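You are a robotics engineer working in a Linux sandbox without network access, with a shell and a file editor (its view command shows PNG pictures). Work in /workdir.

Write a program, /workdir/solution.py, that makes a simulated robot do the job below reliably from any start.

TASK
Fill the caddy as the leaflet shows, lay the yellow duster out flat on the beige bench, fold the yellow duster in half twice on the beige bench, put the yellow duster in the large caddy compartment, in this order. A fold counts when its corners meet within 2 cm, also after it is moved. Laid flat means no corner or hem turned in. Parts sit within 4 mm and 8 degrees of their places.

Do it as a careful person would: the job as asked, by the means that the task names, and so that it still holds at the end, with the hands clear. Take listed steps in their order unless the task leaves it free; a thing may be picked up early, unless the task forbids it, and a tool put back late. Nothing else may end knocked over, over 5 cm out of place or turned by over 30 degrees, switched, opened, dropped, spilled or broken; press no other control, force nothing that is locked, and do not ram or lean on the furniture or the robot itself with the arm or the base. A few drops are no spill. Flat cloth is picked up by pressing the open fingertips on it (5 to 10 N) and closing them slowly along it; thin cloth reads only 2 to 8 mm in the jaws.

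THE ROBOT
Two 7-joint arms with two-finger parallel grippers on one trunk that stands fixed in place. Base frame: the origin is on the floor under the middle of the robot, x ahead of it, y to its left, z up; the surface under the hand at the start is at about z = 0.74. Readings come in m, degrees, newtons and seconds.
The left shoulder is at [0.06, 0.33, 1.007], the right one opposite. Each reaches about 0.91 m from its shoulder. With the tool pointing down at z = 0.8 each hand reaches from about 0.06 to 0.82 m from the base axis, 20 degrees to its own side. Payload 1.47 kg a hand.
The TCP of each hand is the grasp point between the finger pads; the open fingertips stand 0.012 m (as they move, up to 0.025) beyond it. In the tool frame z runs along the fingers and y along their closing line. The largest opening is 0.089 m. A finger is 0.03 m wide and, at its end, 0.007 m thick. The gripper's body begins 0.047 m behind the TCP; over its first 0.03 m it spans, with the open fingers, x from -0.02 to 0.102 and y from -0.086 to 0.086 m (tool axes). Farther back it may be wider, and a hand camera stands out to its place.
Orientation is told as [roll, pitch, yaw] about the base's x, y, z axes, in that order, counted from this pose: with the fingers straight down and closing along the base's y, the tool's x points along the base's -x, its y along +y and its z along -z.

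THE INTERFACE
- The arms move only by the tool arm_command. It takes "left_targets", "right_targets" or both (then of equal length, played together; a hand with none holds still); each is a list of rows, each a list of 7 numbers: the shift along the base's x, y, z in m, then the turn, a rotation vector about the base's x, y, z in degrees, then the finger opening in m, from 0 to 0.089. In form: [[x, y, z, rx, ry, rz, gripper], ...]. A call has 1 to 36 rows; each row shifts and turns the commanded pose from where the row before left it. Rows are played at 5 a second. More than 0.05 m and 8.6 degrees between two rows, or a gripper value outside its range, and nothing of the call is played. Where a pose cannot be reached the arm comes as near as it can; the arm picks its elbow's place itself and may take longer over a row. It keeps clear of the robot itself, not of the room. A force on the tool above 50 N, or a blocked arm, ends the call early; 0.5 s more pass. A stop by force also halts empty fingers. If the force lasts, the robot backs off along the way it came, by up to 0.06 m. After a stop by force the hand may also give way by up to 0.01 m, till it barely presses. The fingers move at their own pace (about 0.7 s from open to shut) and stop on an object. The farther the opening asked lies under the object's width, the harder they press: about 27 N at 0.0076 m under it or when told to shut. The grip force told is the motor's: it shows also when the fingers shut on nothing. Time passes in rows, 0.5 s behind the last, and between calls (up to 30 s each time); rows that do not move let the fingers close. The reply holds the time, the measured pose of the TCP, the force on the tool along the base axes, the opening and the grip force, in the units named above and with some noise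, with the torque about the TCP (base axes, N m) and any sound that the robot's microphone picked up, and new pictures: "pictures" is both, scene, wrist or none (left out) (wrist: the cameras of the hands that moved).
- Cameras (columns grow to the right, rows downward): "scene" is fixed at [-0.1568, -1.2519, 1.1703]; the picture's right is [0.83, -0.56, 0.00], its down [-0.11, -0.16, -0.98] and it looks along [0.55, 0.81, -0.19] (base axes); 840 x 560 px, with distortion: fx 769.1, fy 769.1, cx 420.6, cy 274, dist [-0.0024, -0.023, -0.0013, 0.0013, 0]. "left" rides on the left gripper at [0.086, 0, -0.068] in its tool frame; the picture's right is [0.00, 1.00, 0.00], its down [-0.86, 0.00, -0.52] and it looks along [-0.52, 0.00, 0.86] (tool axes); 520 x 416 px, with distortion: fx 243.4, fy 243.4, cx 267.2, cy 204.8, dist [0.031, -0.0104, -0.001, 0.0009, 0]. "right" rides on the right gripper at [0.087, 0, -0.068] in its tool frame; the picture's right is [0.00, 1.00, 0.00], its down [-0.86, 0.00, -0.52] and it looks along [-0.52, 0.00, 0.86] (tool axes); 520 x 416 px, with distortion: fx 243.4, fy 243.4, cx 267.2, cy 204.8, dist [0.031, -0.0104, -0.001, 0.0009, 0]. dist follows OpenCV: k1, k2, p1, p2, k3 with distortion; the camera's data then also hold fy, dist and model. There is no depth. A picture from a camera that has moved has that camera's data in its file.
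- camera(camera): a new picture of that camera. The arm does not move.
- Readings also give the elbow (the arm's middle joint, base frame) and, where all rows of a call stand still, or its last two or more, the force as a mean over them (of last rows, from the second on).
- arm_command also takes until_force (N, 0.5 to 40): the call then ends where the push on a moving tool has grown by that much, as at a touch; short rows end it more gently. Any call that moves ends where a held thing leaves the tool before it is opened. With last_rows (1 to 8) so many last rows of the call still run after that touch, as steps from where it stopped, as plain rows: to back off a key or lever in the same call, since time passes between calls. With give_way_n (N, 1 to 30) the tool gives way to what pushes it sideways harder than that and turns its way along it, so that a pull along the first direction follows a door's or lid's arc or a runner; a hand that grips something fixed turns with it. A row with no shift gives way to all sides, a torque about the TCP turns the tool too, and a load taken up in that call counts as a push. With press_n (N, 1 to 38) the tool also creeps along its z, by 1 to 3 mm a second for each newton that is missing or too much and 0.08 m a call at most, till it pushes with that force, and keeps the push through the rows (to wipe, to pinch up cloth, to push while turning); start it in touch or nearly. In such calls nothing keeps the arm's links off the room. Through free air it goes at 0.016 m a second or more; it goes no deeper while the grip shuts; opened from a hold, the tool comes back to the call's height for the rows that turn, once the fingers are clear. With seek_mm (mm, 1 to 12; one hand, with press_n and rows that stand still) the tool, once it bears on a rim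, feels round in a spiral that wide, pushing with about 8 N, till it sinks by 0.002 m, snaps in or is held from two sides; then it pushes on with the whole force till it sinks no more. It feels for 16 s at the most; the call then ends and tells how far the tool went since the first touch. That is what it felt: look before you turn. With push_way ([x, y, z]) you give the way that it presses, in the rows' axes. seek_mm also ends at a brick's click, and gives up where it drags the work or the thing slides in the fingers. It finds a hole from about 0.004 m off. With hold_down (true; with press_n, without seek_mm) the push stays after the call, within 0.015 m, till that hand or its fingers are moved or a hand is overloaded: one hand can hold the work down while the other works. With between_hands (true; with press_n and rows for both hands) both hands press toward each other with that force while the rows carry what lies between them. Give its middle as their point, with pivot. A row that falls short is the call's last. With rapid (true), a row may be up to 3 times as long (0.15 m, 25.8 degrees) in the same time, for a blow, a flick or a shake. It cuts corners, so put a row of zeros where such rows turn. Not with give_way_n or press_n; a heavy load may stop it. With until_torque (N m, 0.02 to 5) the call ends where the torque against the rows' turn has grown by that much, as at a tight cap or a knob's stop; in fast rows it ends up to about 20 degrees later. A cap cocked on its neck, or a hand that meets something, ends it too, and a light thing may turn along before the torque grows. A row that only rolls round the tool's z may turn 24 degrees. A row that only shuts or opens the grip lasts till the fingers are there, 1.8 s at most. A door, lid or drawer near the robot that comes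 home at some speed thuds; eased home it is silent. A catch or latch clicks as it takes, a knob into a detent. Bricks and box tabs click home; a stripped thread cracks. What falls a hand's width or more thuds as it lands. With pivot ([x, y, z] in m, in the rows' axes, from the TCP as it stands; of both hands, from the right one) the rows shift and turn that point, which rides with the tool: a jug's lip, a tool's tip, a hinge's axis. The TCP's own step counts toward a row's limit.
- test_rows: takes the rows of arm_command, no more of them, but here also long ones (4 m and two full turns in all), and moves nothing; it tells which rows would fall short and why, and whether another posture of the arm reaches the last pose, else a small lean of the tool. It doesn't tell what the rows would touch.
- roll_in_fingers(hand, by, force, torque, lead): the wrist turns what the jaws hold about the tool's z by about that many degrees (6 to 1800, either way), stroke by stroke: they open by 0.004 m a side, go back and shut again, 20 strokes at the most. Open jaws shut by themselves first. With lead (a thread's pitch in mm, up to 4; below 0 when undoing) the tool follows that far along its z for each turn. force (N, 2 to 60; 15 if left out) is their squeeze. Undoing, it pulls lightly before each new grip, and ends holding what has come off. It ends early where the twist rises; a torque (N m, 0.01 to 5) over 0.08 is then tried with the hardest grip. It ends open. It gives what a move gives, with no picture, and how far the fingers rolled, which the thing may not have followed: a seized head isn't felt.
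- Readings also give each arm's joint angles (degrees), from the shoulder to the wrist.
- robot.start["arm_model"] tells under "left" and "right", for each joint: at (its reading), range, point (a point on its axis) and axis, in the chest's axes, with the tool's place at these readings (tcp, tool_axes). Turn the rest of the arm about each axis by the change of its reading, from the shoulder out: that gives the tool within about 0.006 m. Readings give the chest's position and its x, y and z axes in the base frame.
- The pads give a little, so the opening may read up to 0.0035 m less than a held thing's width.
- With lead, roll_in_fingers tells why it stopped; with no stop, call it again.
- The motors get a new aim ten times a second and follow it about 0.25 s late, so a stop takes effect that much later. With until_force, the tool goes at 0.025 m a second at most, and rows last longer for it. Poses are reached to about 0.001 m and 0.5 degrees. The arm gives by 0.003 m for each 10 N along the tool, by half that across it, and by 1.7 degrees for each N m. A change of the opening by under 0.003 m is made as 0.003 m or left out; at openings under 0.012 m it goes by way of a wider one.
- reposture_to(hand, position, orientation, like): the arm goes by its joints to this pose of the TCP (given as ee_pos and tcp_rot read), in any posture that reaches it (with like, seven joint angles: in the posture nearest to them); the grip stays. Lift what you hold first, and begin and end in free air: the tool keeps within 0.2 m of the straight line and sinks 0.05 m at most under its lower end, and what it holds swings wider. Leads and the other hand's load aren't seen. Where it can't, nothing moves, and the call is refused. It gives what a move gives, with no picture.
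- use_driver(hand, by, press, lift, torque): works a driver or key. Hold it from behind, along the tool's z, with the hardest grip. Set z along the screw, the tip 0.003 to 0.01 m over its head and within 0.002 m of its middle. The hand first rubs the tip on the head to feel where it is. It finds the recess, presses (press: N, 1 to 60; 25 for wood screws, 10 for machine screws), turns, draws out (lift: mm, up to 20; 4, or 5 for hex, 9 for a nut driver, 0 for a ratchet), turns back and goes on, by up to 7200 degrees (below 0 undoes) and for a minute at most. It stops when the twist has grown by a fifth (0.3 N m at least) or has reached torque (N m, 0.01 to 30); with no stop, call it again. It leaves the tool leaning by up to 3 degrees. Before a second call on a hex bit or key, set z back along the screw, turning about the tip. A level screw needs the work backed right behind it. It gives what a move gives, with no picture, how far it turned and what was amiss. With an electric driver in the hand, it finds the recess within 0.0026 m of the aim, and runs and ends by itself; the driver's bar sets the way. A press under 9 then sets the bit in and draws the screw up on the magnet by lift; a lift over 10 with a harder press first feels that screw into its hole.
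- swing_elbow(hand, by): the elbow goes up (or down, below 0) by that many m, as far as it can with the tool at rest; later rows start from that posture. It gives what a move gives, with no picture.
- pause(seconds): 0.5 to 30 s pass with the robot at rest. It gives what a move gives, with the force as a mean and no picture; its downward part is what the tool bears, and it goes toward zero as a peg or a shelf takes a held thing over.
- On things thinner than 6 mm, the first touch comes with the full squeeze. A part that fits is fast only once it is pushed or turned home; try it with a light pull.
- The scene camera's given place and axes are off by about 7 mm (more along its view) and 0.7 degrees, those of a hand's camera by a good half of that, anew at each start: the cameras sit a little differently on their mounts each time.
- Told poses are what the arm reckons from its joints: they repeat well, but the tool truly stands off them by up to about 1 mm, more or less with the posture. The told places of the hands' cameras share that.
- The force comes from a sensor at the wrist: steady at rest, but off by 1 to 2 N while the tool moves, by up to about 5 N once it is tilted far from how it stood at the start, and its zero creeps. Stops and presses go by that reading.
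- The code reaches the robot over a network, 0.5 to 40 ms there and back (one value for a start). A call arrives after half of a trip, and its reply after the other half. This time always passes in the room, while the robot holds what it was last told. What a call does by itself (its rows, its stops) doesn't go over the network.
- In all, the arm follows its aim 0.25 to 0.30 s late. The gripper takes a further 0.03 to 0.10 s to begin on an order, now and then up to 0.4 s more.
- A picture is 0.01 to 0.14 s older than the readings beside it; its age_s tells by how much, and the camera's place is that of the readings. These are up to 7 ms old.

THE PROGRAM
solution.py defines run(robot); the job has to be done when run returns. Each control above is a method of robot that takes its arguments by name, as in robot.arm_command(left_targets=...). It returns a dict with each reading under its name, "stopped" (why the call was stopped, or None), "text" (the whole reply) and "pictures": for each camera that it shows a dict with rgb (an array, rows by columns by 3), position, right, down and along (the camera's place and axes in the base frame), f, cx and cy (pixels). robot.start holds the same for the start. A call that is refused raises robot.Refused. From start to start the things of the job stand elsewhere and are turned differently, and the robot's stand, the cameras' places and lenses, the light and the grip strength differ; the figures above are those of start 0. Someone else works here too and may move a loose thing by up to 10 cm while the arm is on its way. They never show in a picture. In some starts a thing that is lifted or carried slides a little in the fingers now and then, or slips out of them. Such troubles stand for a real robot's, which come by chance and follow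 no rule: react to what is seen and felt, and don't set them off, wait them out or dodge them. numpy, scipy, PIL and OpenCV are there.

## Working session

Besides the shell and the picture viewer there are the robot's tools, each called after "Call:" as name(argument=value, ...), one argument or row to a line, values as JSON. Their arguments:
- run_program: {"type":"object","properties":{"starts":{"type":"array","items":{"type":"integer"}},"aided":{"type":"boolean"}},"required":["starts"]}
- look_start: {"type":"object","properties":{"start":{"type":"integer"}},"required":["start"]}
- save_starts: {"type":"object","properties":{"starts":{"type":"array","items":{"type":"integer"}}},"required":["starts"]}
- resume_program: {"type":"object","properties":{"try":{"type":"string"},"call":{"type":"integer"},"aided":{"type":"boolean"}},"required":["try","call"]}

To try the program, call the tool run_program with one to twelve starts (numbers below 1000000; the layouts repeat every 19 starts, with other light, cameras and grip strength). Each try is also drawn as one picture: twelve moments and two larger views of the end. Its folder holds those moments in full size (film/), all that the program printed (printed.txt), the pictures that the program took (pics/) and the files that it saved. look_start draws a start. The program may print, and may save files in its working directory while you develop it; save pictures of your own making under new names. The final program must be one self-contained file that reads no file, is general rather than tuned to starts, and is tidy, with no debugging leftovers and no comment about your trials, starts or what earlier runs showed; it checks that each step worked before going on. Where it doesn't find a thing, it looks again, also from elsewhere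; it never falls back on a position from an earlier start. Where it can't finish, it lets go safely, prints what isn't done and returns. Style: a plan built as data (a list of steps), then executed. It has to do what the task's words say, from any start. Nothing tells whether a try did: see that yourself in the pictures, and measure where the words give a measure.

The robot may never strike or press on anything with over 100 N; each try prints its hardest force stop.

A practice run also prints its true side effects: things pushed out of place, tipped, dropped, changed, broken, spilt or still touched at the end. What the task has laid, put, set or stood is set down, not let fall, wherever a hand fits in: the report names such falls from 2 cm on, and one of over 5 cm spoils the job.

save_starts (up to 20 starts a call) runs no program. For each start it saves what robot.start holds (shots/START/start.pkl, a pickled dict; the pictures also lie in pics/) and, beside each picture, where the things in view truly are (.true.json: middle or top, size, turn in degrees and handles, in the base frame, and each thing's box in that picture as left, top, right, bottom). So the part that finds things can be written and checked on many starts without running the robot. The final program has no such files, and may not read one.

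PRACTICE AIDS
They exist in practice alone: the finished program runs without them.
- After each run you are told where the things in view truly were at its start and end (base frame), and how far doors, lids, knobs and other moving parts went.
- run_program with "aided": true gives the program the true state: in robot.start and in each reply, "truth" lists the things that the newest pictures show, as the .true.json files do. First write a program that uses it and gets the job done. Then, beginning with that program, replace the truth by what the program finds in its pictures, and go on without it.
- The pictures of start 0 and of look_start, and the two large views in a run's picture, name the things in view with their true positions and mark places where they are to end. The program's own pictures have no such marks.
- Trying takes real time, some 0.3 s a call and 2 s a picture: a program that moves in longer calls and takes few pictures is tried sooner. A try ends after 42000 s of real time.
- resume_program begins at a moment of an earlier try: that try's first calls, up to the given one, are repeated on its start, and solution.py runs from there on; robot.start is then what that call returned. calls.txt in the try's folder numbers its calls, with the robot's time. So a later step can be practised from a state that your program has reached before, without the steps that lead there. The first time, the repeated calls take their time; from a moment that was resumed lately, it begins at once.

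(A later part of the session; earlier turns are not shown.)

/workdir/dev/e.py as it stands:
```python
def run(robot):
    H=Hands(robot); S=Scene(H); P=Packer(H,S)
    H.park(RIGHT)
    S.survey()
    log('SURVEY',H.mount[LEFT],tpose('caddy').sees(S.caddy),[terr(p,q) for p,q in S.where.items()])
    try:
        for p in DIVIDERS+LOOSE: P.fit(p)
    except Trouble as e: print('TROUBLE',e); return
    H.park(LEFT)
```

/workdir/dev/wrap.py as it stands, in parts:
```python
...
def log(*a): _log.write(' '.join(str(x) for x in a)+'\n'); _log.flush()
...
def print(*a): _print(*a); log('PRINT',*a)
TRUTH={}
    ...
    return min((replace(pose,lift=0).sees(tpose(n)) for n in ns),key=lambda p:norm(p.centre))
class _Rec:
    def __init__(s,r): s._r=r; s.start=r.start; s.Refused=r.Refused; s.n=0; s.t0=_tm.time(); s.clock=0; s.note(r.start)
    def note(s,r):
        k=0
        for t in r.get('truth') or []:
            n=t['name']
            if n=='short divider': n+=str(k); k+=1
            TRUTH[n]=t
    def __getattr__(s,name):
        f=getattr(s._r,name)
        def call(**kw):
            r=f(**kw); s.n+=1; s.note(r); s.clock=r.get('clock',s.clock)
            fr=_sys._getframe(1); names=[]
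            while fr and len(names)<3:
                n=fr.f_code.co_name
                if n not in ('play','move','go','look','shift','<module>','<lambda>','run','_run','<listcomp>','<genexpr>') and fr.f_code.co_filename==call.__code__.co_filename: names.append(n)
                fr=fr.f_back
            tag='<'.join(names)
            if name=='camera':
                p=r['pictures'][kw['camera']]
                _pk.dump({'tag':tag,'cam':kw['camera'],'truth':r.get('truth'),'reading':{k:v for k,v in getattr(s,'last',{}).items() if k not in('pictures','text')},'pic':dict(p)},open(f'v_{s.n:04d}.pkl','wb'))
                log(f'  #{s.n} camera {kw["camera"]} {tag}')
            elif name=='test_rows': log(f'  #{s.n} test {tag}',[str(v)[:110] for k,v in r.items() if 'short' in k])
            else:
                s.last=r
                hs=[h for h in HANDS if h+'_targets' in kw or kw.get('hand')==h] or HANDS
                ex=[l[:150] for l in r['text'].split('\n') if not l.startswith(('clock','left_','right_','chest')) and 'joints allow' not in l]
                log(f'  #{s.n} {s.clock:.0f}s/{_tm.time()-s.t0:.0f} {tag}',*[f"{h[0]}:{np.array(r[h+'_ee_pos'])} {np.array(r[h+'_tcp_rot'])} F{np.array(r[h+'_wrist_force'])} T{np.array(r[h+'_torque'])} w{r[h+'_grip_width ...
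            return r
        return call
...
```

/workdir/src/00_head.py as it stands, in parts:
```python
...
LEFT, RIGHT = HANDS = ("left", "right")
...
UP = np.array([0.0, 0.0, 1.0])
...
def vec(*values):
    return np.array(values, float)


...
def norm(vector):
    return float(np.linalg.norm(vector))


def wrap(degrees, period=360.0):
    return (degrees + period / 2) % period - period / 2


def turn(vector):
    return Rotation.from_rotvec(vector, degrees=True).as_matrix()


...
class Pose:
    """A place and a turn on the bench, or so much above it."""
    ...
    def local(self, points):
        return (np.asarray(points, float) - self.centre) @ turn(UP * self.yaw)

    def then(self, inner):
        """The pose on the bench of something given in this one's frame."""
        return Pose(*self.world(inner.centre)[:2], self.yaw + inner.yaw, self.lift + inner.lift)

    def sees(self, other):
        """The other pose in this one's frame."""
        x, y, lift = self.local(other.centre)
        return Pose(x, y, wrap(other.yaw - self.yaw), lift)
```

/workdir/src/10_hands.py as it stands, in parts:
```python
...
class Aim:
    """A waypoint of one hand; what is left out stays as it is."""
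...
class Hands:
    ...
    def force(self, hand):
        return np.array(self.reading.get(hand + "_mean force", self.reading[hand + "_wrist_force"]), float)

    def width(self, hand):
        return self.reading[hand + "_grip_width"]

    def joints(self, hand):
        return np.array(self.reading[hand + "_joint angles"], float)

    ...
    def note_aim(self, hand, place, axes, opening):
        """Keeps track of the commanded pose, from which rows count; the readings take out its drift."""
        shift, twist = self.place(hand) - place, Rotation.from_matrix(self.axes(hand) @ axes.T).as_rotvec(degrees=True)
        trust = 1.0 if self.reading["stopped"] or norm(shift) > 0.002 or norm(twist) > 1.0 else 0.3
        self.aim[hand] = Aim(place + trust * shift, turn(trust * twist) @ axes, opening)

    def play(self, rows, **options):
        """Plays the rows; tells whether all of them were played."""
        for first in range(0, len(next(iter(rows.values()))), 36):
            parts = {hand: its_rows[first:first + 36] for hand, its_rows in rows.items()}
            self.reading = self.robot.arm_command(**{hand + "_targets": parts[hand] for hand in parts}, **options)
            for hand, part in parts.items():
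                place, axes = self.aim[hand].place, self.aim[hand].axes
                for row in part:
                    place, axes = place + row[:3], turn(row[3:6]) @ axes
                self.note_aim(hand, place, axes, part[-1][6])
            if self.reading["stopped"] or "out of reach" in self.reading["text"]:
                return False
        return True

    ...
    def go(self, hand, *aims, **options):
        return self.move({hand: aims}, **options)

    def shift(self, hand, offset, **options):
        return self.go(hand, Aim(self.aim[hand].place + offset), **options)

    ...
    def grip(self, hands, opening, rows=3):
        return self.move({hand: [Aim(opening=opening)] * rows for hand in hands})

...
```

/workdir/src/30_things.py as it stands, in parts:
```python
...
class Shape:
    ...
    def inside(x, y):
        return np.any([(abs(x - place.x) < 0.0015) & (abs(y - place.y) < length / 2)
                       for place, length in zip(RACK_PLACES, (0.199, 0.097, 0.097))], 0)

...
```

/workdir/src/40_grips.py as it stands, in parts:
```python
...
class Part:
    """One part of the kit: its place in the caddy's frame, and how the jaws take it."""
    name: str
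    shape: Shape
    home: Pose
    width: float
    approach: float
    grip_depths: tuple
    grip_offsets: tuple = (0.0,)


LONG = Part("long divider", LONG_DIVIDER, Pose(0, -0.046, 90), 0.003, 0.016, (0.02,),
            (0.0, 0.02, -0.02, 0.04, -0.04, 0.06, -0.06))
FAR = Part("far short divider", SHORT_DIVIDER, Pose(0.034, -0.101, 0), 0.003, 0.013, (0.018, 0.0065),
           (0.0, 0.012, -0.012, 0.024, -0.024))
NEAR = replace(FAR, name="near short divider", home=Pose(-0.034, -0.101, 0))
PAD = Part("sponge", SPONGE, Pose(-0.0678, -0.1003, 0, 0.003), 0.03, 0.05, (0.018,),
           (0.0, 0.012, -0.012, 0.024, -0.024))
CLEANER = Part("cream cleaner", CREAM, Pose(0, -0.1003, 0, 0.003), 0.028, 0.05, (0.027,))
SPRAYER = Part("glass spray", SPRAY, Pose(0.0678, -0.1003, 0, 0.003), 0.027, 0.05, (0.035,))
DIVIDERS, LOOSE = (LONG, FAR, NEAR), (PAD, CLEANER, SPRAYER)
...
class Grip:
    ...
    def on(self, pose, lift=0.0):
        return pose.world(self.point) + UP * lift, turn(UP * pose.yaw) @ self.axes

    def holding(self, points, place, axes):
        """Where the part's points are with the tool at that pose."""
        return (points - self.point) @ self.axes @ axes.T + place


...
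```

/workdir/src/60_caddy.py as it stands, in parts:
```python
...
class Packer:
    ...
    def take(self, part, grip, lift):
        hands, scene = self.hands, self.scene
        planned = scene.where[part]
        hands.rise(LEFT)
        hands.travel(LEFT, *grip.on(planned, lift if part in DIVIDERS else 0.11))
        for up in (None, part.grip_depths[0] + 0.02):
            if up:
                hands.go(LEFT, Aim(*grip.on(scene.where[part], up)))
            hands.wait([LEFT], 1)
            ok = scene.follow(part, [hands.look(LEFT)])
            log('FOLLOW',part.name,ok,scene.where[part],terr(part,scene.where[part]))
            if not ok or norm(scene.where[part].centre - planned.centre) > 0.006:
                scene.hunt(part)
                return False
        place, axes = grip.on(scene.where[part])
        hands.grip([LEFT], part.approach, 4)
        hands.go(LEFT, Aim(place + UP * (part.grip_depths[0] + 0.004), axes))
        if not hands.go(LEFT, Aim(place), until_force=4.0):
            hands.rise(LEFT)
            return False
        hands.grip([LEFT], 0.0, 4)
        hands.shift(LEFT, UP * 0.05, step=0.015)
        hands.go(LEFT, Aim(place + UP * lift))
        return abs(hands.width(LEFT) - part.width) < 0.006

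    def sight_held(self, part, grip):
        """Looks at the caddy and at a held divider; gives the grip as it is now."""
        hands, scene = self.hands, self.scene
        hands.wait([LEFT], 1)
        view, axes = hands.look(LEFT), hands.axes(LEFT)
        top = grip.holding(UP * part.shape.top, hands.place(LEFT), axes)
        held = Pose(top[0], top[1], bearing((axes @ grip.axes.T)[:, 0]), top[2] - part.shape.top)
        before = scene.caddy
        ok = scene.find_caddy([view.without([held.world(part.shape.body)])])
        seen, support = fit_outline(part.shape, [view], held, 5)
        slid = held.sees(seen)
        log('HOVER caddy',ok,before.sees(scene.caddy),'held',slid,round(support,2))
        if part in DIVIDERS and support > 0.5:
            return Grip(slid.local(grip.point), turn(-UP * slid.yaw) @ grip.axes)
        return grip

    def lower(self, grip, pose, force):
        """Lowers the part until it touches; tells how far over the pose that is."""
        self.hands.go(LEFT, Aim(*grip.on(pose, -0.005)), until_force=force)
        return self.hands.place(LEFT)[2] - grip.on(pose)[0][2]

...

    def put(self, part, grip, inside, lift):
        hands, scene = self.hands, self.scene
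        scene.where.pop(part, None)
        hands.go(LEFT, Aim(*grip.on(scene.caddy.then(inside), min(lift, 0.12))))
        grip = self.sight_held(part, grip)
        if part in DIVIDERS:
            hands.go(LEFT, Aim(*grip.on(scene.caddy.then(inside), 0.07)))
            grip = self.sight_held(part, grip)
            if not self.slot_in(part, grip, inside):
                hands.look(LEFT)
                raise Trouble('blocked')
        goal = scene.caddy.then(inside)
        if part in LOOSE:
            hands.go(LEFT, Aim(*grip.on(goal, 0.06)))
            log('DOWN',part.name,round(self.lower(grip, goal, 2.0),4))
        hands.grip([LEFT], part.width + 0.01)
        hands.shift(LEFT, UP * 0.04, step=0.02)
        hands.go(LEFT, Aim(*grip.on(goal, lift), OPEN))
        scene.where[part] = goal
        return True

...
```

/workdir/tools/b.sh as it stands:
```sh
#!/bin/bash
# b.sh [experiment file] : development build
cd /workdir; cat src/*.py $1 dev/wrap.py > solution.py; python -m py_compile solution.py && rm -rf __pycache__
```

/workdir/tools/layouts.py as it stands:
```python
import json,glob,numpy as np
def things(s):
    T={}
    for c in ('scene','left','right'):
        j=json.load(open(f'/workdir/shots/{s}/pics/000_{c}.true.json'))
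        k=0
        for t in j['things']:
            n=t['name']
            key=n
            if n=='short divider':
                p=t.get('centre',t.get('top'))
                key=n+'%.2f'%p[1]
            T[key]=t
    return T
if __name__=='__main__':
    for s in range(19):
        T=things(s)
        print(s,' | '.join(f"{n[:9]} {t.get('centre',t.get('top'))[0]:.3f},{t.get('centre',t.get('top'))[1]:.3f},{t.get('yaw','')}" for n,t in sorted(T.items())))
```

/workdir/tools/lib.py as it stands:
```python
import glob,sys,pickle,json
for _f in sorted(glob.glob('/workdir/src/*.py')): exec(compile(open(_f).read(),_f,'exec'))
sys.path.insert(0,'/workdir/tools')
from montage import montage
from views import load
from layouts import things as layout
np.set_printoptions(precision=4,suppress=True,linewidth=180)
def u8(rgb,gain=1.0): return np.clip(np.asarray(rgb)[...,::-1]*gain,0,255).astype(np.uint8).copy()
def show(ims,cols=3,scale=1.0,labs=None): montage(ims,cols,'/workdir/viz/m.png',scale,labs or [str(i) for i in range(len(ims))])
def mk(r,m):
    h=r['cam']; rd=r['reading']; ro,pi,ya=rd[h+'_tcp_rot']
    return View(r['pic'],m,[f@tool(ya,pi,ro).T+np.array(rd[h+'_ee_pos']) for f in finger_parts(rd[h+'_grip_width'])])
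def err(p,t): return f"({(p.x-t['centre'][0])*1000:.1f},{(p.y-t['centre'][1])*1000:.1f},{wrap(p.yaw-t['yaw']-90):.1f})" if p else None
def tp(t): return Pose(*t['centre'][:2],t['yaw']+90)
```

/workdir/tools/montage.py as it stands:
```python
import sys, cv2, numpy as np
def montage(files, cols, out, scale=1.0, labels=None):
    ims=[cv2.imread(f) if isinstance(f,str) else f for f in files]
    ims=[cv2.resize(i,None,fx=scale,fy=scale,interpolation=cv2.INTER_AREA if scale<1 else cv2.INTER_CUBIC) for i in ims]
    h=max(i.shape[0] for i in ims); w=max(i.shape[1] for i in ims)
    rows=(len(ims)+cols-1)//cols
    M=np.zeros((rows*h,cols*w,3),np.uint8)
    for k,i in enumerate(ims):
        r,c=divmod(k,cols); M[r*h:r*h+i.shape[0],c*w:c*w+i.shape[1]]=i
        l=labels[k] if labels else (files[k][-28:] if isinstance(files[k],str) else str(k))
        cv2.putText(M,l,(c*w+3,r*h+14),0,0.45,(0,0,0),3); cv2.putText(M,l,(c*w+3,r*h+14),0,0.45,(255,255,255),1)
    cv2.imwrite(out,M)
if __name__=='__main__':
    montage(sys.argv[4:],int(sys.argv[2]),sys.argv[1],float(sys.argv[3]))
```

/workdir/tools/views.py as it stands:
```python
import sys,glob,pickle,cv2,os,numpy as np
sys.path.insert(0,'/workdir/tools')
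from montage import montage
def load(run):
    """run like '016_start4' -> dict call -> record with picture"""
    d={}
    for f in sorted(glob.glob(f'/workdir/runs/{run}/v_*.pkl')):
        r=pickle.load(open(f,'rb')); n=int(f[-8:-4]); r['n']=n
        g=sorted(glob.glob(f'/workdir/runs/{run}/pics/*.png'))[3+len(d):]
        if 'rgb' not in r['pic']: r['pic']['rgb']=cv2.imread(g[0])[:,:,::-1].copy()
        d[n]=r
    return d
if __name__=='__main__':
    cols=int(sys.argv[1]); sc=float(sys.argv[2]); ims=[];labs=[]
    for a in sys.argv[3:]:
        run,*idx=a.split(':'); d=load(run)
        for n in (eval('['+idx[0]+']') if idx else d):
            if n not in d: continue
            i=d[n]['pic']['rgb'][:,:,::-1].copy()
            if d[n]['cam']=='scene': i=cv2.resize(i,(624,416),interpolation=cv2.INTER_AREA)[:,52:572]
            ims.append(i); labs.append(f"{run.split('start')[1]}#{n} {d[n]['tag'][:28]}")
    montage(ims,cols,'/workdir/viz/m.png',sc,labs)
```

```bash
cd /workdir; grep -hv '^  #' runs/021_*/log.txt | grep -v ^PLAN| cut -c1-200
```

```text
SURVEY [ 0.0035 -0.0017 -0.0045  0.0044  0.1291 -0.287 ] (0.6,0.5,0.15) [(-0.6,-0.5,0.00), (-0.6,-0.5,0.00), (-0.6,-0.5,0.00), (-0.6,0.5,-0.08), (-1.0,-0.7,66.00), (-0.1,0.6,57.00)]
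FOLLOW long divider True (344.8,410.1,0.14) (-0.8,-0.1,-0.14)
FOLLOW long divider True (344.3,409.8,0.12) (-0.3,0.2,-0.12)
HOVER caddy True (-0.1,-0.3,0.02) held (0.1,-0.5,0.18) 1.0
HOVER caddy True (-0.4,0.3,-0.02) held (-0.1,-0.2,0.09) 1.0
DOWN long divider 0 0 0.0004 [-0.   0.1] [-0.4 -0.2  0.4] [0.02, -0.08, 0.0] 
SITS long divider True True (0.5,0.3,-0.14) true (0.0,0.0,0.00)
FOLLOW far short divider True (379.1,344.5,0.07) (-0.1,-0.5,-0.07)
FOLLOW far short divider True (378.8,344.5,0.10) (0.2,-0.5,-0.10)
HOVER caddy True (-0.5,0.1,0.03) held (-0.5,-0.1,-0.18) 1.0
HOVER caddy True (0.3,-0.5,0.01) held (-0.0,0.2,0.36) 1.0
DOWN far short divider 0 0 0.0009 [-1.1  0.2] [ 0.3 -0.1  0. ] [0.02, -0.02, 0.01] 
SITS far short divider True True (0.3,-0.2,179.90) true (0.0,0.0,-180.00)
FOLLOW near short divider True (379.4,475.6,0.15) (-0.4,0.4,-0.15)
FOLLOW near short divider True (378.9,476.0,0.11) (0.1,-0.0,-0.11)
HOVER caddy True (-0.1,-0.2,-0.07) held (0.3,-0.2,-0.07) 1.0
HOVER caddy True (0.2,0.3,-0.01) held (0.2,0.1,0.33) 1.0
DOWN near short divider 0 0 0.0007 [ 0.2 -0.5] [ 0.  -0.3  0. ] [0.03, -0.02, 0.0] 
SITS near short divider True True (0.0,-0.2,-0.29) true (0.0,0.0,0.00)
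FOLLOW sponge True (292.9,475.3,11.93) (0.0,-0.3,0.07)
FOLLOW sponge True (292.8,475.7,12.08) (0.0,-0.8,-0.08)
FOLLOW sponge False (292.8,475.7,12.08) (0.0,-0.8,-0.08)
FOLLOW sponge True (292.5,475.6,12.07) (0.4,-0.7,-0.07)
FOLLOW sponge True (292.5,475.7,12.24) (0.3,-0.8,-0.24)
FOLLOW sponge False (292.5,475.7,12.24) (0.3,-0.8,-0.24)
FOLLOW sponge True (294.5,476.5,11.69) (0.4,-0.6,0.31)
FOLLOW sponge True (294.3,476.5,11.96) (0.5,-0.6,0.04)
PRINT TROUBLE the sponge is not in its place
SURVEY [ 0.0018  0.0023  0.0002  0.8678  0.287  -0.1044] (-1.9,-2.1,-0.00) [(1.9,2.1,0.00), (1.9,2.1,0.00), (1.9,2.1,0.00), (1.4,1.7,-0.17), (1.3,-0.2,-96.00), (1.6,0.9,163.00)]
FOLLOW long divider True (542.8,408.1,-0.06) (1.2,1.9,0.06)
FOLLOW long divider True (542.6,407.9,0.02) (1.4,2.1,-0.02)
HOVER caddy True (-0.1,0.3,0.17) held (-1.3,-0.8,0.06) 1.0
HOVER caddy True (-0.9,1.1,0.06) held (0.2,0.1,0.13) 1.0
DOWN long divider 0 0 0.0423 [-0.3  0.2] [ 0.2 -0.2  0.3] [0.05, -0.05, 0.0] 
DOWN long divider 0 1 0.0493 [0.4 0.5] [ 0.2 -0.1 -0.3] [0.03, 0.03, 0.0] 
DOWN long divider 1 1 0.0481 [ 1.  -0.7] [-0.1 -0.1 -0.1] [0.02, -0.01, 0.0] 
DOWN long divider 2 1 0.0469 [ 0.7 -0.5] [0.3 0.  0.1] [0.02, 0.03, -0.01] 
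DOWN long divider 3 1 0.0429 [0.4 0.4] [ 0.  -0.2  0.2] [0.03, -0.05, -0.02] 
DOWN long divider 3 2 0.0045 [-0.4 -0. ] [-0.1  0.1 -0.4] [0.02, -0.02, -0.02] 
SITS long divider True True (1.3,0.4,179.91) true (0.0,0.0,-180.00)
FOLLOW far short divider True (577.2,341.7,0.02) (1.8,2.3,-0.02)
FOLLOW far short divider True (577.4,341.5,0.01) (1.6,2.5,-0.01)
HOVER caddy True (0.1,2.3,-0.05) held (-1.0,-0.8,0.49) 1.0
HOVER caddy True (0.8,0.4,-0.05) held (0.1,-0.2,-0.11) 1.0
DOWN far short divider 0 0 0.0189 [0.7 0.8] [ 0.2 -0.2  0. ] [0.05, 0.03, 0.0] 
DOWN far short divider 0 1 0.0004 [-0.1  0.7] [0.2 0.  0.3] [0.01, -0.03, 0.02] 
SITS far short divider True True (1.2,0.9,179.84) true (0.0,0.0,179.00)
FOLLOW near short divider True (577.9,473.5,-0.03) (1.1,2.5,0.03)
FOLLOW near short divider True (577.8,473.7,-0.14) (1.2,2.3,0.14)
HOVER caddy True (1.0,-0.7,-0.00) held (-1.6,0.5,-0.06) 1.0
HOVER caddy True (0.2,0.1,0.02) held (0.3,0.2,0.17) 1.0
DOWN near short divider 0 0 0.0201 [0.7 0.4] [-0.3 -0.1 -0.8] [0.04, -0.05, 0.0] 
DOWN near short divider 0 1 0.0009 [0.1 0.8] [-0.2 -0.3  0.7] [0.01, 0.0, 0.0] 
SITS near short divider True True (0.6,1.5,-179.98) true (0.8,0.4,-180.00)
FOLLOW sponge True (466.3,406.1,-9.36) (1.3,2.2,-0.64)
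FOLLOW sponge True (466.4,406.0,-9.35) (1.2,2.2,-0.65)
FOLLOW sponge False (466.4,406.0,-9.35) (-0.8,1.9,-0.65)
FOLLOW sponge True (465.3,403.3,-7.27) (1.3,-12.2,0.27)
FOLLOW sponge True (465.6,403.3,-7.34) (1.0,-12.2,0.34)
FOLLOW sponge False (465.6,403.3,-7.34) (0.1,-13.3,0.34)
FOLLOW sponge True (464.6,402.8,-7.09) (1.0,-12.8,0.09)
FOLLOW sponge True (464.4,402.8,-7.21) (1.2,-12.8,0.21)
PRINT TROUBLE the sponge is not in its place
```

```bash
cd /workdir; grep -h -A12 -m1 'PLAN sponge' runs/021_start1/log.txt | cut -c1-170; grep -h -A45 -m1 'PLAN long' runs/021_start8/log.txt | tail -30| sed 's/j\[.*\]//' | cut -c1-230;  grep -h 'stopped in' runs/021_start8/log.txt | head -1 | sed 's/.*stopped/stopped/'
```

```text
PLAN sponge (293.7,474.7,12.08) (454.9,309.6,0.33,z3) 0.18 [0.     0.     0.8067] (-90.00000000000001, array([ 0., -0.,  0.]))
  #113 136s/132 travel<take<fit l:[0.2935 0.4747 0.9167] [ 0.1 -0.1 -77.8] F[ 0. -0.2 0. ] T[ 0.03 0.  -0.01] w0.0888 j[-32, -37, 0, 158, 0, 59, 70]
  #114 137s/133 wait<take<fit l:[0.2938 0.4747 0.9169] [ 0.1  0. -77.9] F[-0.3 -0.3 -0.2] T[ 0.05 -0.06 -0.01] w0.0888 j[-32, -37, 0, 158, 0, 59, 70]
  #115 camera left take<fit
FOLLOW sponge True (292.9,475.3,11.93) (0.0,-0.3,0.07)
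  #116 138s/134 take<fit l:[0.2926 0.4749 0.845 ] [ 0.  -0.1 -77.9] F[-0.1 0. -0.2] T[ 0.  -0.01 -0.01] w0.0888 j[-32, -28, 0, 165, 0, 43, 70]
  #117 138s/135 wait<take<fit l:[0.2926 0.4749 0.8451] [ 0.1  0. -77.9] F[ 0.1 -0.1 -0.2] T[ 0.01 0.02 -0.02] w0.0888 j[-32, -28, 0, 165, 0, 43, 70]
  #118 camera left take<fit
FOLLOW sponge True (292.8,475.7,12.08) (0.0,-0.8,-0.08)
  #119 140s/137 grip<take<fit l:[0.2926 0.4749 0.8451] [ 0.1  0. -77.9] F[0. 0. 0.] T[ 0.  0.01 -0.02] w0.05 j[-32, -28, 0, 165, 0, 43, 70]
  #120 141s/137 take<fit l:[0.293 0.4764 0.8291] [ 0.1 -0.1 -77.9] F[0.4 0.2 0.1] T[-0.02 0.04 -0.01] w0.05 j[-32, -25, 0, 166, 0, 39, 70]
  #121 143s/138 take<fit l:[0.2931 0.4757 0.8068] [ 0.1 -0.1 -77.8] F[ 0.1 -0.2 0. ] T[ 0.03 0.  -0.01] w0.05 j[-32, -20, 0, 168, 0, 32, 70]
  #122 144s/139 grip<take<fit l:[0.2933 0.4755 0.8076] [ 0.2  0. -77.9] F[ 0.9 -0.1 2.1] T[ 0.08 -0.03 -0.05] w0.0144 j[-32, -20, 0, 167, 0, 33, 70]
  #36 48s/42 put<fit l:[0.7379 0.3619 0.9121] [  0.   0. -179.8] F[ 0.2 -0.3 0.1] T[ 0.05 0.02 -0.02] w0.0029 
  #37 48s/43 wait<sight_held<put l:[0.7376 0.3617 0.9116] [  0.  -0.1 -179.8] F[ 0.2 -0.2 -0.2] T[ 0.03 0.01 -0.01] w0.0029 
  #38 camera left sight_held<put<fit
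HOVER caddy True (-0.1,0.3,0.17) held (-1.3,-0.8,0.06) 1.0
  #39 50s/45 put<fit l:[0.7393 0.3607 0.8618] [  0.   0. -179.8] F[ 0.1 -0.1 -0.2] T[ 0.03 0.01 -0.01] w0.0029 
  #40 50s/46 wait<sight_held<put l:[0.7389 0.3609 0.8616] [  0.  -0.1 -179.8] F[ 0. -0.2 -0.2] T[ 0.04 -0.01 0. ] w0.0029 
  #41 camera left sight_held<put<fit
HOVER caddy True (-0.9,1.1,0.06) held (0.2,0.1,0.13) 1.0
  #42 51s/48 slot_in<put<fit l:[0.7376 0.3622 0.8419] [ 0.  -0.1 179.8] F[ 0. -0.1 -0.6] T[0.02 0.01 0. ] w0.0029 
  #43 53s/49 lower<slot_in<put l:[0.7382 0.3624 0.8338] [ 0.  0. 179.8] F[ 0.2 -0.2 0.3] T[ 0.05 -0.05 0. ] w0.0029  stopped in row 1 (left hand): the force on the tool changed by as much as was asked; the commanded pose now lies 
DOWN long divider 0 0 0.0423 [-0.3  0.2] [ 0.2 -0.2  0.3] [0.05, -0.05, 0.0] 
  #44 54s/50 slot_in<put<fit l:[0.7377 0.3622 0.8427] [ 0.  -0.1 179.7] F[ 0.1 -0.1 -0.5] T[0.03 0.03 0. ] w0.0029 
  #45 54s/51 slot_in<put<fit l:[0.7385 0.3618 0.8427] [  0.  -0.1 -179.8] F[ 0.1 -0.2 -0.4] T[ 0.04 0.02 -0.01] w0.0029 
  #46 55s/53 lower<slot_in<put l:[0.7385 0.3619 0.8408] [  0.   0. -179.8] F[ 0.2 -0.1 -0.3] T[0.03 0.03 0. ] w0.0029  stopped in row 1 (left hand): the force on the tool changed by as much as was asked; the commanded pose now lie
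DOWN long divider 0 1 0.0493 [0.4 0.5] [ 0.2 -0.1 -0.3] [0.03, 0.03, 0.0] 
  #47 56s/54 slot_in<put<fit l:[0.7386 0.3616 0.8417] [  0.  -0.1 -179.8] F[ 0.1 -0.2 -0.3] T[ 0.04 0.01 -0.01] w0.0029 
  #48 57s/54 slot_in<put<fit l:[0.7379 0.3608 0.8429] [ 0.  0. 179.8] F[ 0.1 0. -0.3] T[0.01 0.02 0. ] w0.0029 
  #49 58s/56 lower<slot_in<put l:[0.7374 0.3611 0.8396] [ 0.  -0.1 179.8] F[-0.1 -0.1 -0.1] T[ 0.02 -0.01 0. ] w0.0029  stopped in row 1 (left hand): the force on the tool changed by as much as was asked; the commanded pose now li
DOWN long divider 1 1 0.0481 [ 1.  -0.7] [-0.1 -0.1 -0.1] [0.02, -0.01, 0.0] 
  #50 59s/57 slot_in<put<fit l:[0.7392 0.3614 0.8429] [ 0.  0. 179.8] F[-0.2 -0.1 -0.2] T[ 0.02 -0.04 0. ] w0.0029 
  #51 60s/58 slot_in<put<fit l:[0.7377 0.3617 0.8427] [  0.   0. -179.7] F[ 0. -0.2 -0.2] T[ 0.04 0.  -0.01] w0.0029 
  #52 61s/59 lower<slot_in<put l:[0.7376 0.3616 0.8384] [  0.  -0.1 -179.7] F[0.3 0. 0.1] T[ 0.02 0.03 -0.01] w0.0029  stopped in row 1 (left hand): the force on the tool changed by as much as was asked; the commanded pose now lie
DOWN long divider 2 1 0.0469 [ 0.7 -0.5] [0.3 0.  0.1] [0.02, 0.03, -0.01] 
  #53 61s/60 slot_in<put<fit l:[0.7376 0.3616 0.843 ] [  0.   0. -179.7] F[ 0.1 -0.3 -0.2] T[ 0.05 0.02 -0.01] w0.0029 
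  #54 62s/61 slot_in<put<fit l:[0.7381 0.3613 0.8428] [ 0.  0. 179.8] F[-0.2 -0.2 -0.3] T[ 0.05 -0.03 -0.02] w0.0029 
  #55 63s/63 lower<slot_in<put l:[0.7384 0.3617 0.8344] [ 0.  0.1 179.7] F[ 0. -0.2 0.2] T[ 0.03 -0.05 -0.02] w0.0029  stopped in row 1 (left hand): the force on the tool changed by as much as was asked; the commanded pose now lie
DOWN long divider 3 1 0.0429 [0.4 0.4] [ 0.  -0.2  0.2] [0.03, -0.05, -0.02] 
  #56 64s/64 slot_in<put<fit l:[0.7377 0.3617 0.8423] [ 0.  0. 179.8] F[ 0. -0.1 -0.3] T[ 0.02 0.  -0.01] w0.0029 
  #57 65s/64 slot_in<put<fit l:[0.7379 0.3618 0.8427] [  0.   0. -179.7] F[-0.1 -0.4 -0.3] T[ 0.06 -0.01 0. ] w0.0029 
  #58 68s/68 lower<slot_in<put l:[0.738 0.3628 0.796 ] [  0.1  0. -179.7] F[-0.1 0.1 -0.4] T[ 0.02 -0.02 -0.02] w0.0029  stopped in row 2 (left hand): the force on the tool changed by as much as was asked; the commanded pose now l
stopped in row 1 (left hand): the force on the tool changed by as much as was asked; the commanded pose now lies on the row's line, as far along as th
```

```bash
cd /workdir; cat >> tools/lib.py <<'EOF'
def history(run,names=None):
    """prints the changes of the true poses over a run"""
    last={}
    for n,r in load(run).items():
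        k=0
        for t in r['truth'] or []:
            nm=t['name']
            if nm=='short divider': nm+=str(k); k+=1
            if 'centre' not in t or nm in('yellow duster',) or (names and nm not in names): continue
            v=(t['centre'],t.get('yaw'),t.get('tilt'))
            if last.get(nm)!=v: print(n,r['tag'][:24],nm,*v)
            last[nm]=v
EOF
python -c "
exec(open('tools/lib.py').read())
history('021_start8',['caddy','long divider'])"; grep -h 'stopped in' runs/021_start8/log.txt | wc -l; grep -n -A14 'PLAN far' runs/021_start8/log.txt | tail -9 | sed 's/j\[.*\]//' | cut -c1-170;  grep -B8 -A9 'DOWN far short divider 0 0' runs/021_start8/log.txt | sed 's/j\[.*\]//' | cut -c1-150
```

```text
4 look_from<survey caddy [0.72, 0.41, 0.765] -90.0 0
4 look_from<survey long divider [0.544, 0.41, 0.765] -90.0 0
38 sight_held<put<fit long divider [0.72, 0.362, 0.882] -180.0 2
41 sight_held<put<fit long divider [0.721, 0.361, 0.833] -180.0 2
62 sits_right<fit caddy [0.72, 0.409, 0.765] -90.0 0
62 sits_right<fit long divider [0.72, 0.363, 0.766] -180.0 0
97 sits_right<fit caddy [0.719, 0.408, 0.765] -90.0 0
97 sits_right<fit long divider [0.719, 0.361, 0.766] 180.0 0
133 sits_right<fit caddy [0.718, 0.405, 0.765] -91.0 0
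133 sits_right<fit long divider [0.718, 0.359, 0.766] 179.0 0
10
85-  #70 84s/82 wait<take<fit l:[0.5772 0.3416 0.8314] [ 0.  0.1 -90.1] F[ 0.1 -0.3 0.1] T[0.06 0.01 0. ] w0.0883 
86-  #71 camera left take<fit
87-FOLLOW far short divider True (577.4,341.5,0.01) (1.6,2.5,-0.01)
88-  #72 86s/83 grip<take<fit l:[0.5773 0.3416 0.8316] [ 0.  0.1 -90.1] F[ 0.1 -0.2 0.2] T[0.04 0.01 0. ] w0.0131 
89-  #73 86s/84 take<fit l:[0.5774 0.342 0.8155] [ 0.  0. -89.9] F[ 0.4 -0.2 0.3] T[0.01 0.05 0.01] w0.0131 
90-  #74 88s/85 take<fit l:[0.5768 0.3423 0.793 ] [ 0.1 -0.2 -89.6] F[ 0. -0.1 0.3] T[0.03 0.03 0. ] w0.0131 
91-  #75 89s/86 grip<take<fit l:[0.5787 0.3423 0.794 ] [ 0.5 -0.1 -89.8] F[3.3 0. 0.2] T[ 0.03 -0.14 -0.08] w0.0032 
92-  #76 91s/88 take<fit l:[0.5763 0.342 0.8441] [ 0.  -0.1 -89.6] F[-0.1 -0.5 -0.1] T[ 0.09 -0.01 -0.01] w0.0029 
93-  #77 92s/89 take<fit l:[0.5771 0.3415 0.9141] [ 0.1 -0.1 -89.7] F[-0.2 -0.2 0.2] T[ 0.04 -0.02 -0.01] w0.0029 
  #82 99s/98 put<fit l:[0.7511 0.3078 0.8635] [ 0.  0.1 89.3] F[-0.5 -0.2 0.3] T[ 0.03 -0.08 -0.01] w0.0029 
  #83 100s/99 wait<sight_held<put l:[0.7512 0.3078 0.864 ] [ 0.  0.1 89.3] F[ 0. -0.2 0.2] T[ 0.04 0.01 -0.01] w0.0029 
  #84 camera left sight_held<put<fit
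HOVER caddy True (0.8,0.4,-0.05) held (0.1,-0.2,-0.11) 1.0
  #85 101s/101 slot_in<put<fit l:[0.7518 0.31  0.8441] [ 0.  0.1 89.3] F[-0.3 -0.2 0.2] T[ 0.04 -0.02 0. ] w0.0029 
  #86 102s/102 slot_in<put<fit l:[0.7521 0.3101 0.8236] [ 0.  0.1 89.3] F[-0.3 0.  0.2] T[ 0.02 -0.04 0. ] w0.0029 
  #87 103s/103 slot_in<put<fit l:[0.7521 0.3084 0.8205] [ 0.  0. 89.9] F[ 0.4 1. -0.1] T[0.03 0.04 0.01] w0.0029 
  #88 104s/105 lower<slot_in<put l:[0.7512 0.3073 0.8124] [ 0.1 0.1 89.8] F[ 0.2 -0.2 0. ] T[0.05 0.03 0. ] w0.0029  stopped in row 1 (left hand): the
DOWN far short divider 0 0 0.0189 [0.7 0.8] [ 0.2 -0.2  0. ] [0.05, 0.03, 0.0] 
  #89 105s/106 slot_in<put<fit l:[0.752 0.3078 0.8458] [ 0.2 -0.2 89.8] F[-0.1 -0.1 0.1] T[ 0.03 -0.01 0. ] w0.0029 
  #90 106s/107 slot_in<put<fit l:[0.752 0.3099 0.8456] [ 0.2 -0.2 89.8] F[-0.1 0.  0.2] T[ 0.01 -0.01 0. ] w0.0029 
  #91 108s/108 slot_in<put<fit l:[0.7514 0.3098 0.8238] [ 0.2 -0.2 89.8] F[0.1 0. 0.4] T[0.01 0.01 0. ] w0.0029 
  #92 108s/109 slot_in<put<fit l:[0.752 0.3071 0.8209] [-0.2 0.1 89.3] F[0.1 0.1 0.1] T[-0.01 0.02 0. ] w0.0029 
  #93 110s/111 lower<slot_in<put l:[0.7518 0.3074 0.7939] [-0.3 0.1 89.4] F[0.2 0. 0.3] T[ 0.01 -0.03 0.02] w0.0029  stopped in row 1 (left hand): the
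DOWN far short divider 0 1 0.0004 [-0.1  0.7] [0.2 0.  0.3] [0.01, -0.03, 0.02] 
  #94 112s/113 grip<put<fit l:[0.7518 0.3074 0.7939] [-0.3 0.1 89.4] F[-0.1 0.  0.4] T[ 0.01 -0.01 0. ] w0.0128 
  #95 113s/114 put<fit l:[0.7513 0.3075 0.8339] [-0.3 0.1 89.3] F[-0.1 0.  0.1] T[ 0.01 -0.01 0. ] w0.0128 
  #96 114s/114 put<fit l:[0.7514 0.308 0.9134] [ 0.2 -0.2 89.7] F[-0.2 0.  0.3] T[ 0.  -0.02 0. ] w0.089 
```

```bash
cd /workdir; python - <<'EOF'
p='src/10_hands.py'; s=open(p).read()
a=s.index('            for hand, part in parts.items():'); b=s.index('            if self.reading["stopped"] or "out of')
s=s[:a]+'''            for hand, part in parts.items():
                passed = [(self.aim[hand].place, self.aim[hand].axes)]
                for row in np.repeat(part, 10, 0) / 10:
                    passed.append((passed[-1][0] + row[:3], turn(row[3:6]) @ passed[-1][1]))
                if self.reading["stopped"]:
                    passed.sort(key=lambda pose: -norm(pose[0] - self.place(hand)))
                self.note_aim(hand, *passed[-1], part[-1][6])
'''+s[b:]
s=s.replace('trust = 1.0 if self.reading["stopped"] or norm(shift) > 0.002 or','trust = 1.0 if norm(shift) > 0.002 or')
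s=s.replace('''    def joints(self''','''    def squeeze(self, hand):
        return self.reading[hand + "_grip_force"]

    def joints(self''')
open(p,'w').write(s)
p='src/40_grips.py'; s=open(p).read()
s=s.replace('''    approach: float
''','''    approach: float
    shut: float
''').replace('0.003, 0.016, (','0.003, 0.016, 0.0, (').replace('0.003, 0.013, (','0.003, 0.013, 0.0, (').replace('0.03, 0.05, (0.018','0.03, 0.046, 0.022, (0.018').replace('0.028, 0.05, (','0.028, 0.05, 0.019, (').replace('0.027, 0.05, (','0.027, 0.05, 0.018, (')
open(p,'w').write(s)
p='src/60_caddy.py'; s=open(p).read()
s=s.replace("hands.grip([LEFT], 0.0, 4)","hands.grip([LEFT], part.shut, 4)")
s=s.replace("        return abs(hands.width(LEFT) - part.width) < 0.006\n","""        log('LIFTED',hands.width(LEFT),hands.squeeze(LEFT))
        return self.holds(part)

    def holds(self, part):
        return 0.0015 < self.hands.width(LEFT) < part.width + 0.003 and self.hands.squeeze(LEFT) > 2
""")
a=s.index('    def lower('); b=s.index('    def put(')
s=s[:a]+'''    def lower(self, grip, pose, stages, force):
        """Lowers the part through the stages (height, step a row) until it touches; tells its height over the pose."""
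        place, axes = grip.on(pose)
        heights = [self.hands.aim[LEFT].place[2] - place[2]]
        for height, step in stages:
            heights += list(np.linspace(heights[-1], height, max(math.ceil((heights[-1] - height) / step), 0) + 1)[1:])
        self.hands.go(LEFT, *[Aim(place + UP * height, axes) for height in heights[1:]], until_force=force)
        return self.hands.place(LEFT)[2] - place[2]

    def slot_in(self, part, grip, inside):
        """Feels for the slot: first lengthwise past the caddy's rim, then sideways between the ribs."""
        hands, along, across = self.hands, 0, 0
        nudges = vec(0, 1, -1, 0, 2, -2, 1, -1, 3, -3) * 0.0007
        goal = self.scene.caddy.then(inside)
        while max(along, across) < len(nudges):
            aim = goal.then(Pose(nudges[across], nudges[along], 0))
            if part is LONG:
                height = self.lower(grip, aim, [(0.052, 0.002), (0.039, 0.0007)], 2.0)
            else:
                off_wall = self.scene.caddy.then(replace(inside, y=inside.y + 0.002))
                height = self.lower(grip, off_wall, [(0.042, 0.002), (0.028, 0.005)], 2.0)
                if height < 0.03:
                    height = self.lower(grip, aim, [(0.025, 0.002), (0.016, 0.0007)], 2.0)
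            through = not hands.reading["stopped"]
            if through:
                height = self.lower(grip, aim, [(0.006, 0.003), (-0.005, 0.001)], 4.0)
            e=goal.local(grip.holding(UP*0.765,hands.place(LEFT),hands.axes(LEFT)))
            log('DOWN',part.name,along,across,through,round(height,4),np.round(e[:2]*1000,1),hands.force(LEFT),hands.reading['left_torque'])
            if height < 0.012:
                return True
            lengthwise = height > 0.0455 or part is not LONG and across % 3 == 2
            along, across = along + lengthwise, across + (height <= 0.0455)
            hands.shift(LEFT, UP * ((0.053 if part is LONG or height > 0.03 else 0.028) - height), step=0.02)
        return False

'''+s[b:]
s=s.replace("self.lower(grip, goal, 2.0)","self.lower(grip, goal, [(0.012, 0.004), (-0.005, 0.001)], 2.0)")
s=s.replace("""        log('HOVER caddy',ok,before.sees(scene.caddy),'held',slid,round(support,2))""","""        log('HOVER caddy',ok,before.sees(scene.caddy),'held',slid,round(support,2),'TRUE',tslide(part,held))""")
open(p,'w').write(s)
p='dev/wrap.py'; s=open(p).read()
s=s.replace('class _Rec:','''def tnames(part): return {'long divider':['long divider'],'sponge':['pink sponge'],'cream cleaner':['cream cleaner bottle'],'glass spray':['glass spray bottle']}.get(part.name,['short divider0','short divider1'])
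def tslide(part,held):
    ts=[TRUTH[n] for n in tnames(part) if n in TRUTH]
    if not ts: return ''
    t=max(ts,key=lambda t:t['centre'][2]); d=held.sees(Pose(*t['centre'][:2],t['yaw']+90))
    return f"{replace(d,lift=0)} dz{(t['centre'][2]+t['size'][2]/2-held.lift-part.shape.top)*1000:.0f} tilt{t.get('tilt')}"
class _Rec:''')
open(p,'w').write(s)
EOF
tools/b.sh dev/e.py; cat > tools/s.sh <<'EOF'
#!/bin/bash
# s.sh RUN pattern : filtered logs
for f in /workdir/runs/$1_*/log.txt; do echo "== $(basename $(dirname $f))"; grep -E "$2" $f | sed 's/j\[[^]]*\]//' | cut -c1-${3:-170}; done
EOF
chmod +x tools/s.sh
```

```text
(no output)
```

Call:
run_program(
  starts=[2,5,7,8,13,16],
  aided=true,
)

```text
start 2: the program ran to its end; ended at 180 s after 124 calls; force stops 0; side effects: kit short is still touched; picture: runs/022_start2/film.png
truly, at the start (base frame, m): caddy middle [0.67, 0.46, 0.765], turned -90.0 degrees; long divider middle [0.494, 0.46, 0.765], turned -90.0 degrees; short divider middle [0.529, 0.526, 0.765], turned -90.0 degrees; short divider middle [0.529, 0.394, 0.765], turned -90.0 degrees; glass spray bottle middle [0.426, 0.305, 0.816], turned 151.0 degrees; cream cleaner bottle middle [0.434, 0.617, 0.811], turned 155.0 degrees; pink sponge middle [0.424, 0.471, 0.77], turned -117.0 degrees; yellow duster middle [0.633, 0.038, 0.753], its own corners [[0.687, 0.105, 0.741], [0.752, 0.04, 0.741], [0.507, 0.006, 0.741], [0.592, 0.151, 0.741]], 39% lying open; beige bench top [0.68, -0.23, 0.74], turned -90.0 degrees; large caddy compartment top [0.67, 0.514, 0.743], turned -90.0 degrees
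truly, at the end (base frame, m): caddy middle [0.669, 0.46, 0.765], turned -90.0 degrees; long divider middle [0.669, 0.414, 0.766], turned -1.0 degrees; short divider middle [0.63, 0.359, 0.793], turned -93.0 degrees; short divider middle [0.702, 0.359, 0.766], turned -91.0 degrees; glass spray bottle middle [0.426, 0.305, 0.816], turned 151.0 degrees; cream cleaner bottle middle [0.434, 0.617, 0.811], turned 155.0 degrees; pink sponge middle [0.424, 0.471, 0.77], turned -117.0 degrees; yellow duster middle [0.633, 0.038, 0.753], its own corners [[0.687, 0.105, 0.741], [0.752, 0.04, 0.741], [0.507, 0.006, 0.741], [0.592, 0.151, 0.741]], 39% lying open; beige bench top [0.68, -0.23, 0.74], turned -90.0 degrees; leaflet middle [0.89, 0.447, 0.873], turned -91.0 degrees
TROUBLE blocked

start 5: the program ran to its end; ended at 283 s after 204 calls; force stops 0; side effects: none; picture: runs/022_start5/film.png
truly, at the start (base frame, m): caddy middle [0.708, 0.44, 0.765], turned -89.0 degrees; long divider middle [0.544, 0.41, 0.765], turned -90.0 degrees; short divider middle [0.579, 0.476, 0.765], turned -90.0 degrees; short divider middle [0.579, 0.344, 0.765], turned -90.0 degrees; glass spray bottle middle [0.477, 0.217, 0.816], turned 55.0 degrees; cream cleaner bottle middle [0.463, 0.535, 0.811], turned -171.0 degrees; pink sponge middle [0.485, 0.324, 0.77], turned -73.0 degrees; yellow duster middle [0.657, -0.018, 0.756], its own corners [[0.739, 0.042, 0.741], [0.768, -0.059, 0.741], [0.52, -0.044, 0.741], [0.643, 0.101, 0.741]], 40% lying open; beige bench top [0.73, -0.28, 0.74], turned -90.0 degrees; large caddy compartment top [0.708, 0.494, 0.743], turned -89.0 degrees
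truly, at the end (base frame, m): caddy middle [0.708, 0.44, 0.765], turned -89.0 degrees; long divider middle [0.709, 0.394, 0.766], turned -180.0 degrees; short divider middle [0.675, 0.339, 0.766], turned -89.0 degrees; short divider middle [0.743, 0.339, 0.766], turned -89.0 degrees; glass spray bottle middle [0.778, 0.34, 0.82], turned -87.0 degrees; cream cleaner bottle middle [0.71, 0.34, 0.815], turned -89.0 degrees; pink sponge middle [0.641, 0.34, 0.774], turned -90.0 degrees; yellow duster middle [0.657, -0.018, 0.756], its own corners [[0.739, 0.042, 0.741], [0.768, -0.059, 0.741], [0.52, -0.044, 0.741], [0.643, 0.101, 0.741]], 40% lying open; beige bench top [0.73, -0.28, 0.74], turned -90.0 degrees; large caddy compartment top [0.708, 0.494, 0.743], turned -89.0 degrees

start 7: the program ran to its end; ended at 175 s after 151 calls; force stops 0; side effects: none; picture: runs/022_start7/film.png
truly, at the start (base frame, m): caddy middle [0.65, 0.412, 0.765], turned -89.0 degrees; long divider middle [0.494, 0.36, 0.765], turned -90.0 degrees; short divider middle [0.529, 0.426, 0.765], turned -90.0 degrees; short divider middle [0.529, 0.294, 0.765], turned -90.0 degrees; glass spray bottle middle [0.388, 0.132, 0.816], turned 117.0 degrees; cream cleaner bottle middle [0.429, 0.312, 0.811], turned -50.0 degrees; pink sponge middle [0.425, 0.469, 0.77], turned -73.0 degrees; yellow duster middle [0.572, -0.124, 0.754], its own corners [[0.629, -0.032, 0.742], [0.684, -0.114, 0.741], [0.457, -0.185, 0.741], [0.489, -0.023, 0.741]], 42% lying open; beige bench top [0.68, -0.33, 0.74], turned -90.0 degrees; large caddy compartment top [0.649, 0.466, 0.743], turned -89.0 degrees
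truly, at the end (base frame, m): caddy middle [0.65, 0.413, 0.765], turned -89.0 degrees; long divider middle [0.651, 0.367, 0.766], turned -179.0 degrees; short divider middle [0.529, 0.426, 0.765], turned -90.0 degrees; short divider middle [0.687, 0.313, 0.766], turned -89.0 degrees; glass spray bottle middle [0.388, 0.132, 0.816], turned 117.0 degrees; cream cleaner bottle middle [0.429, 0.312, 0.811], turned -50.0 degrees; pink sponge middle [0.425, 0.469, 0.77], turned -73.0 degrees; yellow duster middle [0.572, -0.124, 0.754], its own corners [[0.629, -0.032, 0.742], [0.684, -0.114, 0.741], [0.457, -0.185, 0.741], [0.489, -0.023, 0.741]], 42% lying open; beige bench top [0.68, -0.33, 0.74], turned -90.0 degrees; large caddy compartment top [0.649, 0.467, 0.743], turned -89.0 degrees; leaflet middle [0.874, 0.359, 0.873], turned -89.0 degrees
TROUBLE the near short divider is not in its place

start 8: the program ran to its end; ended at 174 s after 128 calls; force stops 0; side effects: none; picture: runs/022_start8/film.png
truly, at the start (base frame, m): caddy middle [0.72, 0.41, 0.765], turned -90.0 degrees; long divider middle [0.544, 0.41, 0.765], turned -90.0 degrees; short divider middle [0.579, 0.476, 0.765], turned -90.0 degrees; short divider middle [0.579, 0.344, 0.765], turned -90.0 degrees; glass spray bottle middle [0.494, 0.25, 0.816], turned 73.0 degrees; cream cleaner bottle middle [0.464, 0.323, 0.811], turned 174.0 degrees; pink sponge middle [0.468, 0.408, 0.77], turned -100.0 degrees; yellow duster middle [0.698, 0.001, 0.756], its own corners [[0.752, 0.065, 0.741], [0.795, -0.027, 0.741], [0.556, -0.037, 0.741], [0.717, 0.089, 0.741]], 32% lying open; beige bench top [0.73, -0.28, 0.74], turned -90.0 degrees; large caddy compartment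 top [0.72, 0.464, 0.743], turned -90.0 degrees
truly, at the end (base frame, m): caddy middle [0.72, 0.409, 0.765], turned -90.0 degrees; long divider middle [0.72, 0.363, 0.766], turned 180.0 degrees; short divider middle [0.582, 0.476, 0.765], turned -90.0 degrees; short divider middle [0.754, 0.307, 0.766], turned 89.0 degrees; glass spray bottle middle [0.494, 0.25, 0.816], turned 73.0 degrees; cream cleaner bottle middle [0.464, 0.323, 0.811], turned 174.0 degrees; pink sponge middle [0.468, 0.408, 0.77], turned -100.0 degrees; yellow duster middle [0.698, 0.001, 0.756], its own corners [[0.752, 0.065, 0.741], [0.795, -0.027, 0.741], [0.556, -0.037, 0.741], [0.717, 0.089, 0.741]], 32% lying open; beige bench top [0.73, -0.28, 0.74], turned -90.0 degrees; large caddy compartment top [0.72, 0.463, 0.743], turned -90.0 degrees
TROUBLE the near short divider was not found

start 13: the program ran to its end; ended at 180 s after 127 calls; force stops 0; side effects: kit short is still touched; picture: runs/022_start13/film.png
truly, at the start (base frame, m): caddy middle [0.57, 0.46, 0.765], turned -90.0 degrees; long divider middle [0.394, 0.46, 0.765], turned -90.0 degrees; short divider middle [0.429, 0.526, 0.765], turned -90.0 degrees; short divider middle [0.429, 0.394, 0.765], turned -90.0 degrees; glass spray bottle middle [0.332, 0.344, 0.816], turned 164.0 degrees; cream cleaner bottle middle [0.338, 0.617, 0.811], turned -140.0 degrees; pink sponge middle [0.333, 0.425, 0.77], turned 161.0 degrees; yellow duster middle [0.463, 0.045, 0.755], its own corners [[0.538, 0.106, 0.746], [0.581, 0.005, 0.741], [0.338, 0.015, 0.741], [0.434, 0.155, 0.741]], 39% lying open; beige bench top [0.58, -0.23, 0.74], turned -90.0 degrees; large caddy compartment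 top [0.57, 0.514, 0.743], turned -90.0 degrees; leaflet middle [0.79, 0.447, 0.873], turned -90.0 degrees
truly, at the end (base frame, m): caddy middle [0.569, 0.459, 0.765], turned -90.0 degrees; long divider middle [0.569, 0.413, 0.766], turned -180.0 degrees; short divider middle [0.534, 0.359, 0.793], turned -88.0 degrees; short divider middle [0.603, 0.359, 0.766], turned -90.0 degrees; glass spray bottle middle [0.332, 0.344, 0.816], turned 164.0 degrees; cream cleaner bottle middle [0.338, 0.617, 0.811], turned -140.0 degrees; pink sponge middle [0.333, 0.425, 0.77], turned 161.0 degrees; yellow duster middle [0.463, 0.045, 0.755], its own corners [[0.538, 0.106, 0.746], [0.581, 0.005, 0.741], [0.338, 0.015, 0.741], [0.434, 0.155, 0.741]], 39% lying open; beige bench top [0.58, -0.23, 0.74], turned -90.0 degrees; large caddy compartment top [0.569, 0.513, 0.743], turned -90.0 degrees; leaflet middle [0.79, 0.447, 0.873], turned -90.0 degrees
TROUBLE blocked

start 16: the program ran to its end; ended at 153 s after 115 calls; force stops 0; side effects: kit short is still touched; picture: runs/022_start16/film.png
truly, at the start (base frame, m): caddy middle [0.52, 0.51, 0.765], turned -90.0 degrees; long divider middle [0.344, 0.51, 0.765], turned -90.0 degrees; short divider middle [0.379, 0.576, 0.765], turned -90.0 degrees; short divider middle [0.379, 0.444, 0.765], turned -90.0 degrees; glass spray bottle middle [0.271, 0.252, 0.816], turned 86.0 degrees; cream cleaner bottle middle [0.278, 0.668, 0.811], turned -139.0 degrees; pink sponge middle [0.374, 0.703, 0.77], turned 97.0 degrees; yellow duster middle [0.469, 0.072, 0.756], its own corners [[0.544, 0.152, 0.741], [0.591, 0.053, 0.741], [0.354, 0.055, 0.743], [0.44, 0.182, 0.741]], 38% lying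 open; beige bench top [0.53, -0.18, 0.74], turned -90.0 degrees; large caddy compartment top [0.52, 0.564, 0.743], turned -90.0 degrees; leaflet middle [0.734, 0.51, 0.873], turned -90.0 degrees
truly, at the end (base frame, m): caddy middle [0.519, 0.51, 0.765], turned -90.0 degrees; long divider middle [0.519, 0.464, 0.766], turned -180.0 degrees; short divider middle [0.481, 0.41, 0.788], turned -92.0 degrees; short divider middle [0.553, 0.41, 0.766], turned -90.0 degrees; glass spray bottle middle [0.271, 0.252, 0.816], turned 86.0 degrees; cream cleaner bottle middle [0.278, 0.668, 0.811], turned -139.0 degrees; pink sponge middle [0.374, 0.703, 0.77], turned 97.0 degrees; yellow duster middle [0.469, 0.072, 0.756], its own corners [[0.544, 0.152, 0.741], [0.591, 0.053, 0.741], [0.354, 0.055, 0.743], [0.44, 0.182, 0.741]], 38% lying open; beige bench top [0.53, -0.18, 0.74], turned -90.0 degrees; leaflet middle [0.734, 0.51, 0.873], turned -90.0 degrees
TROUBLE blocked
```

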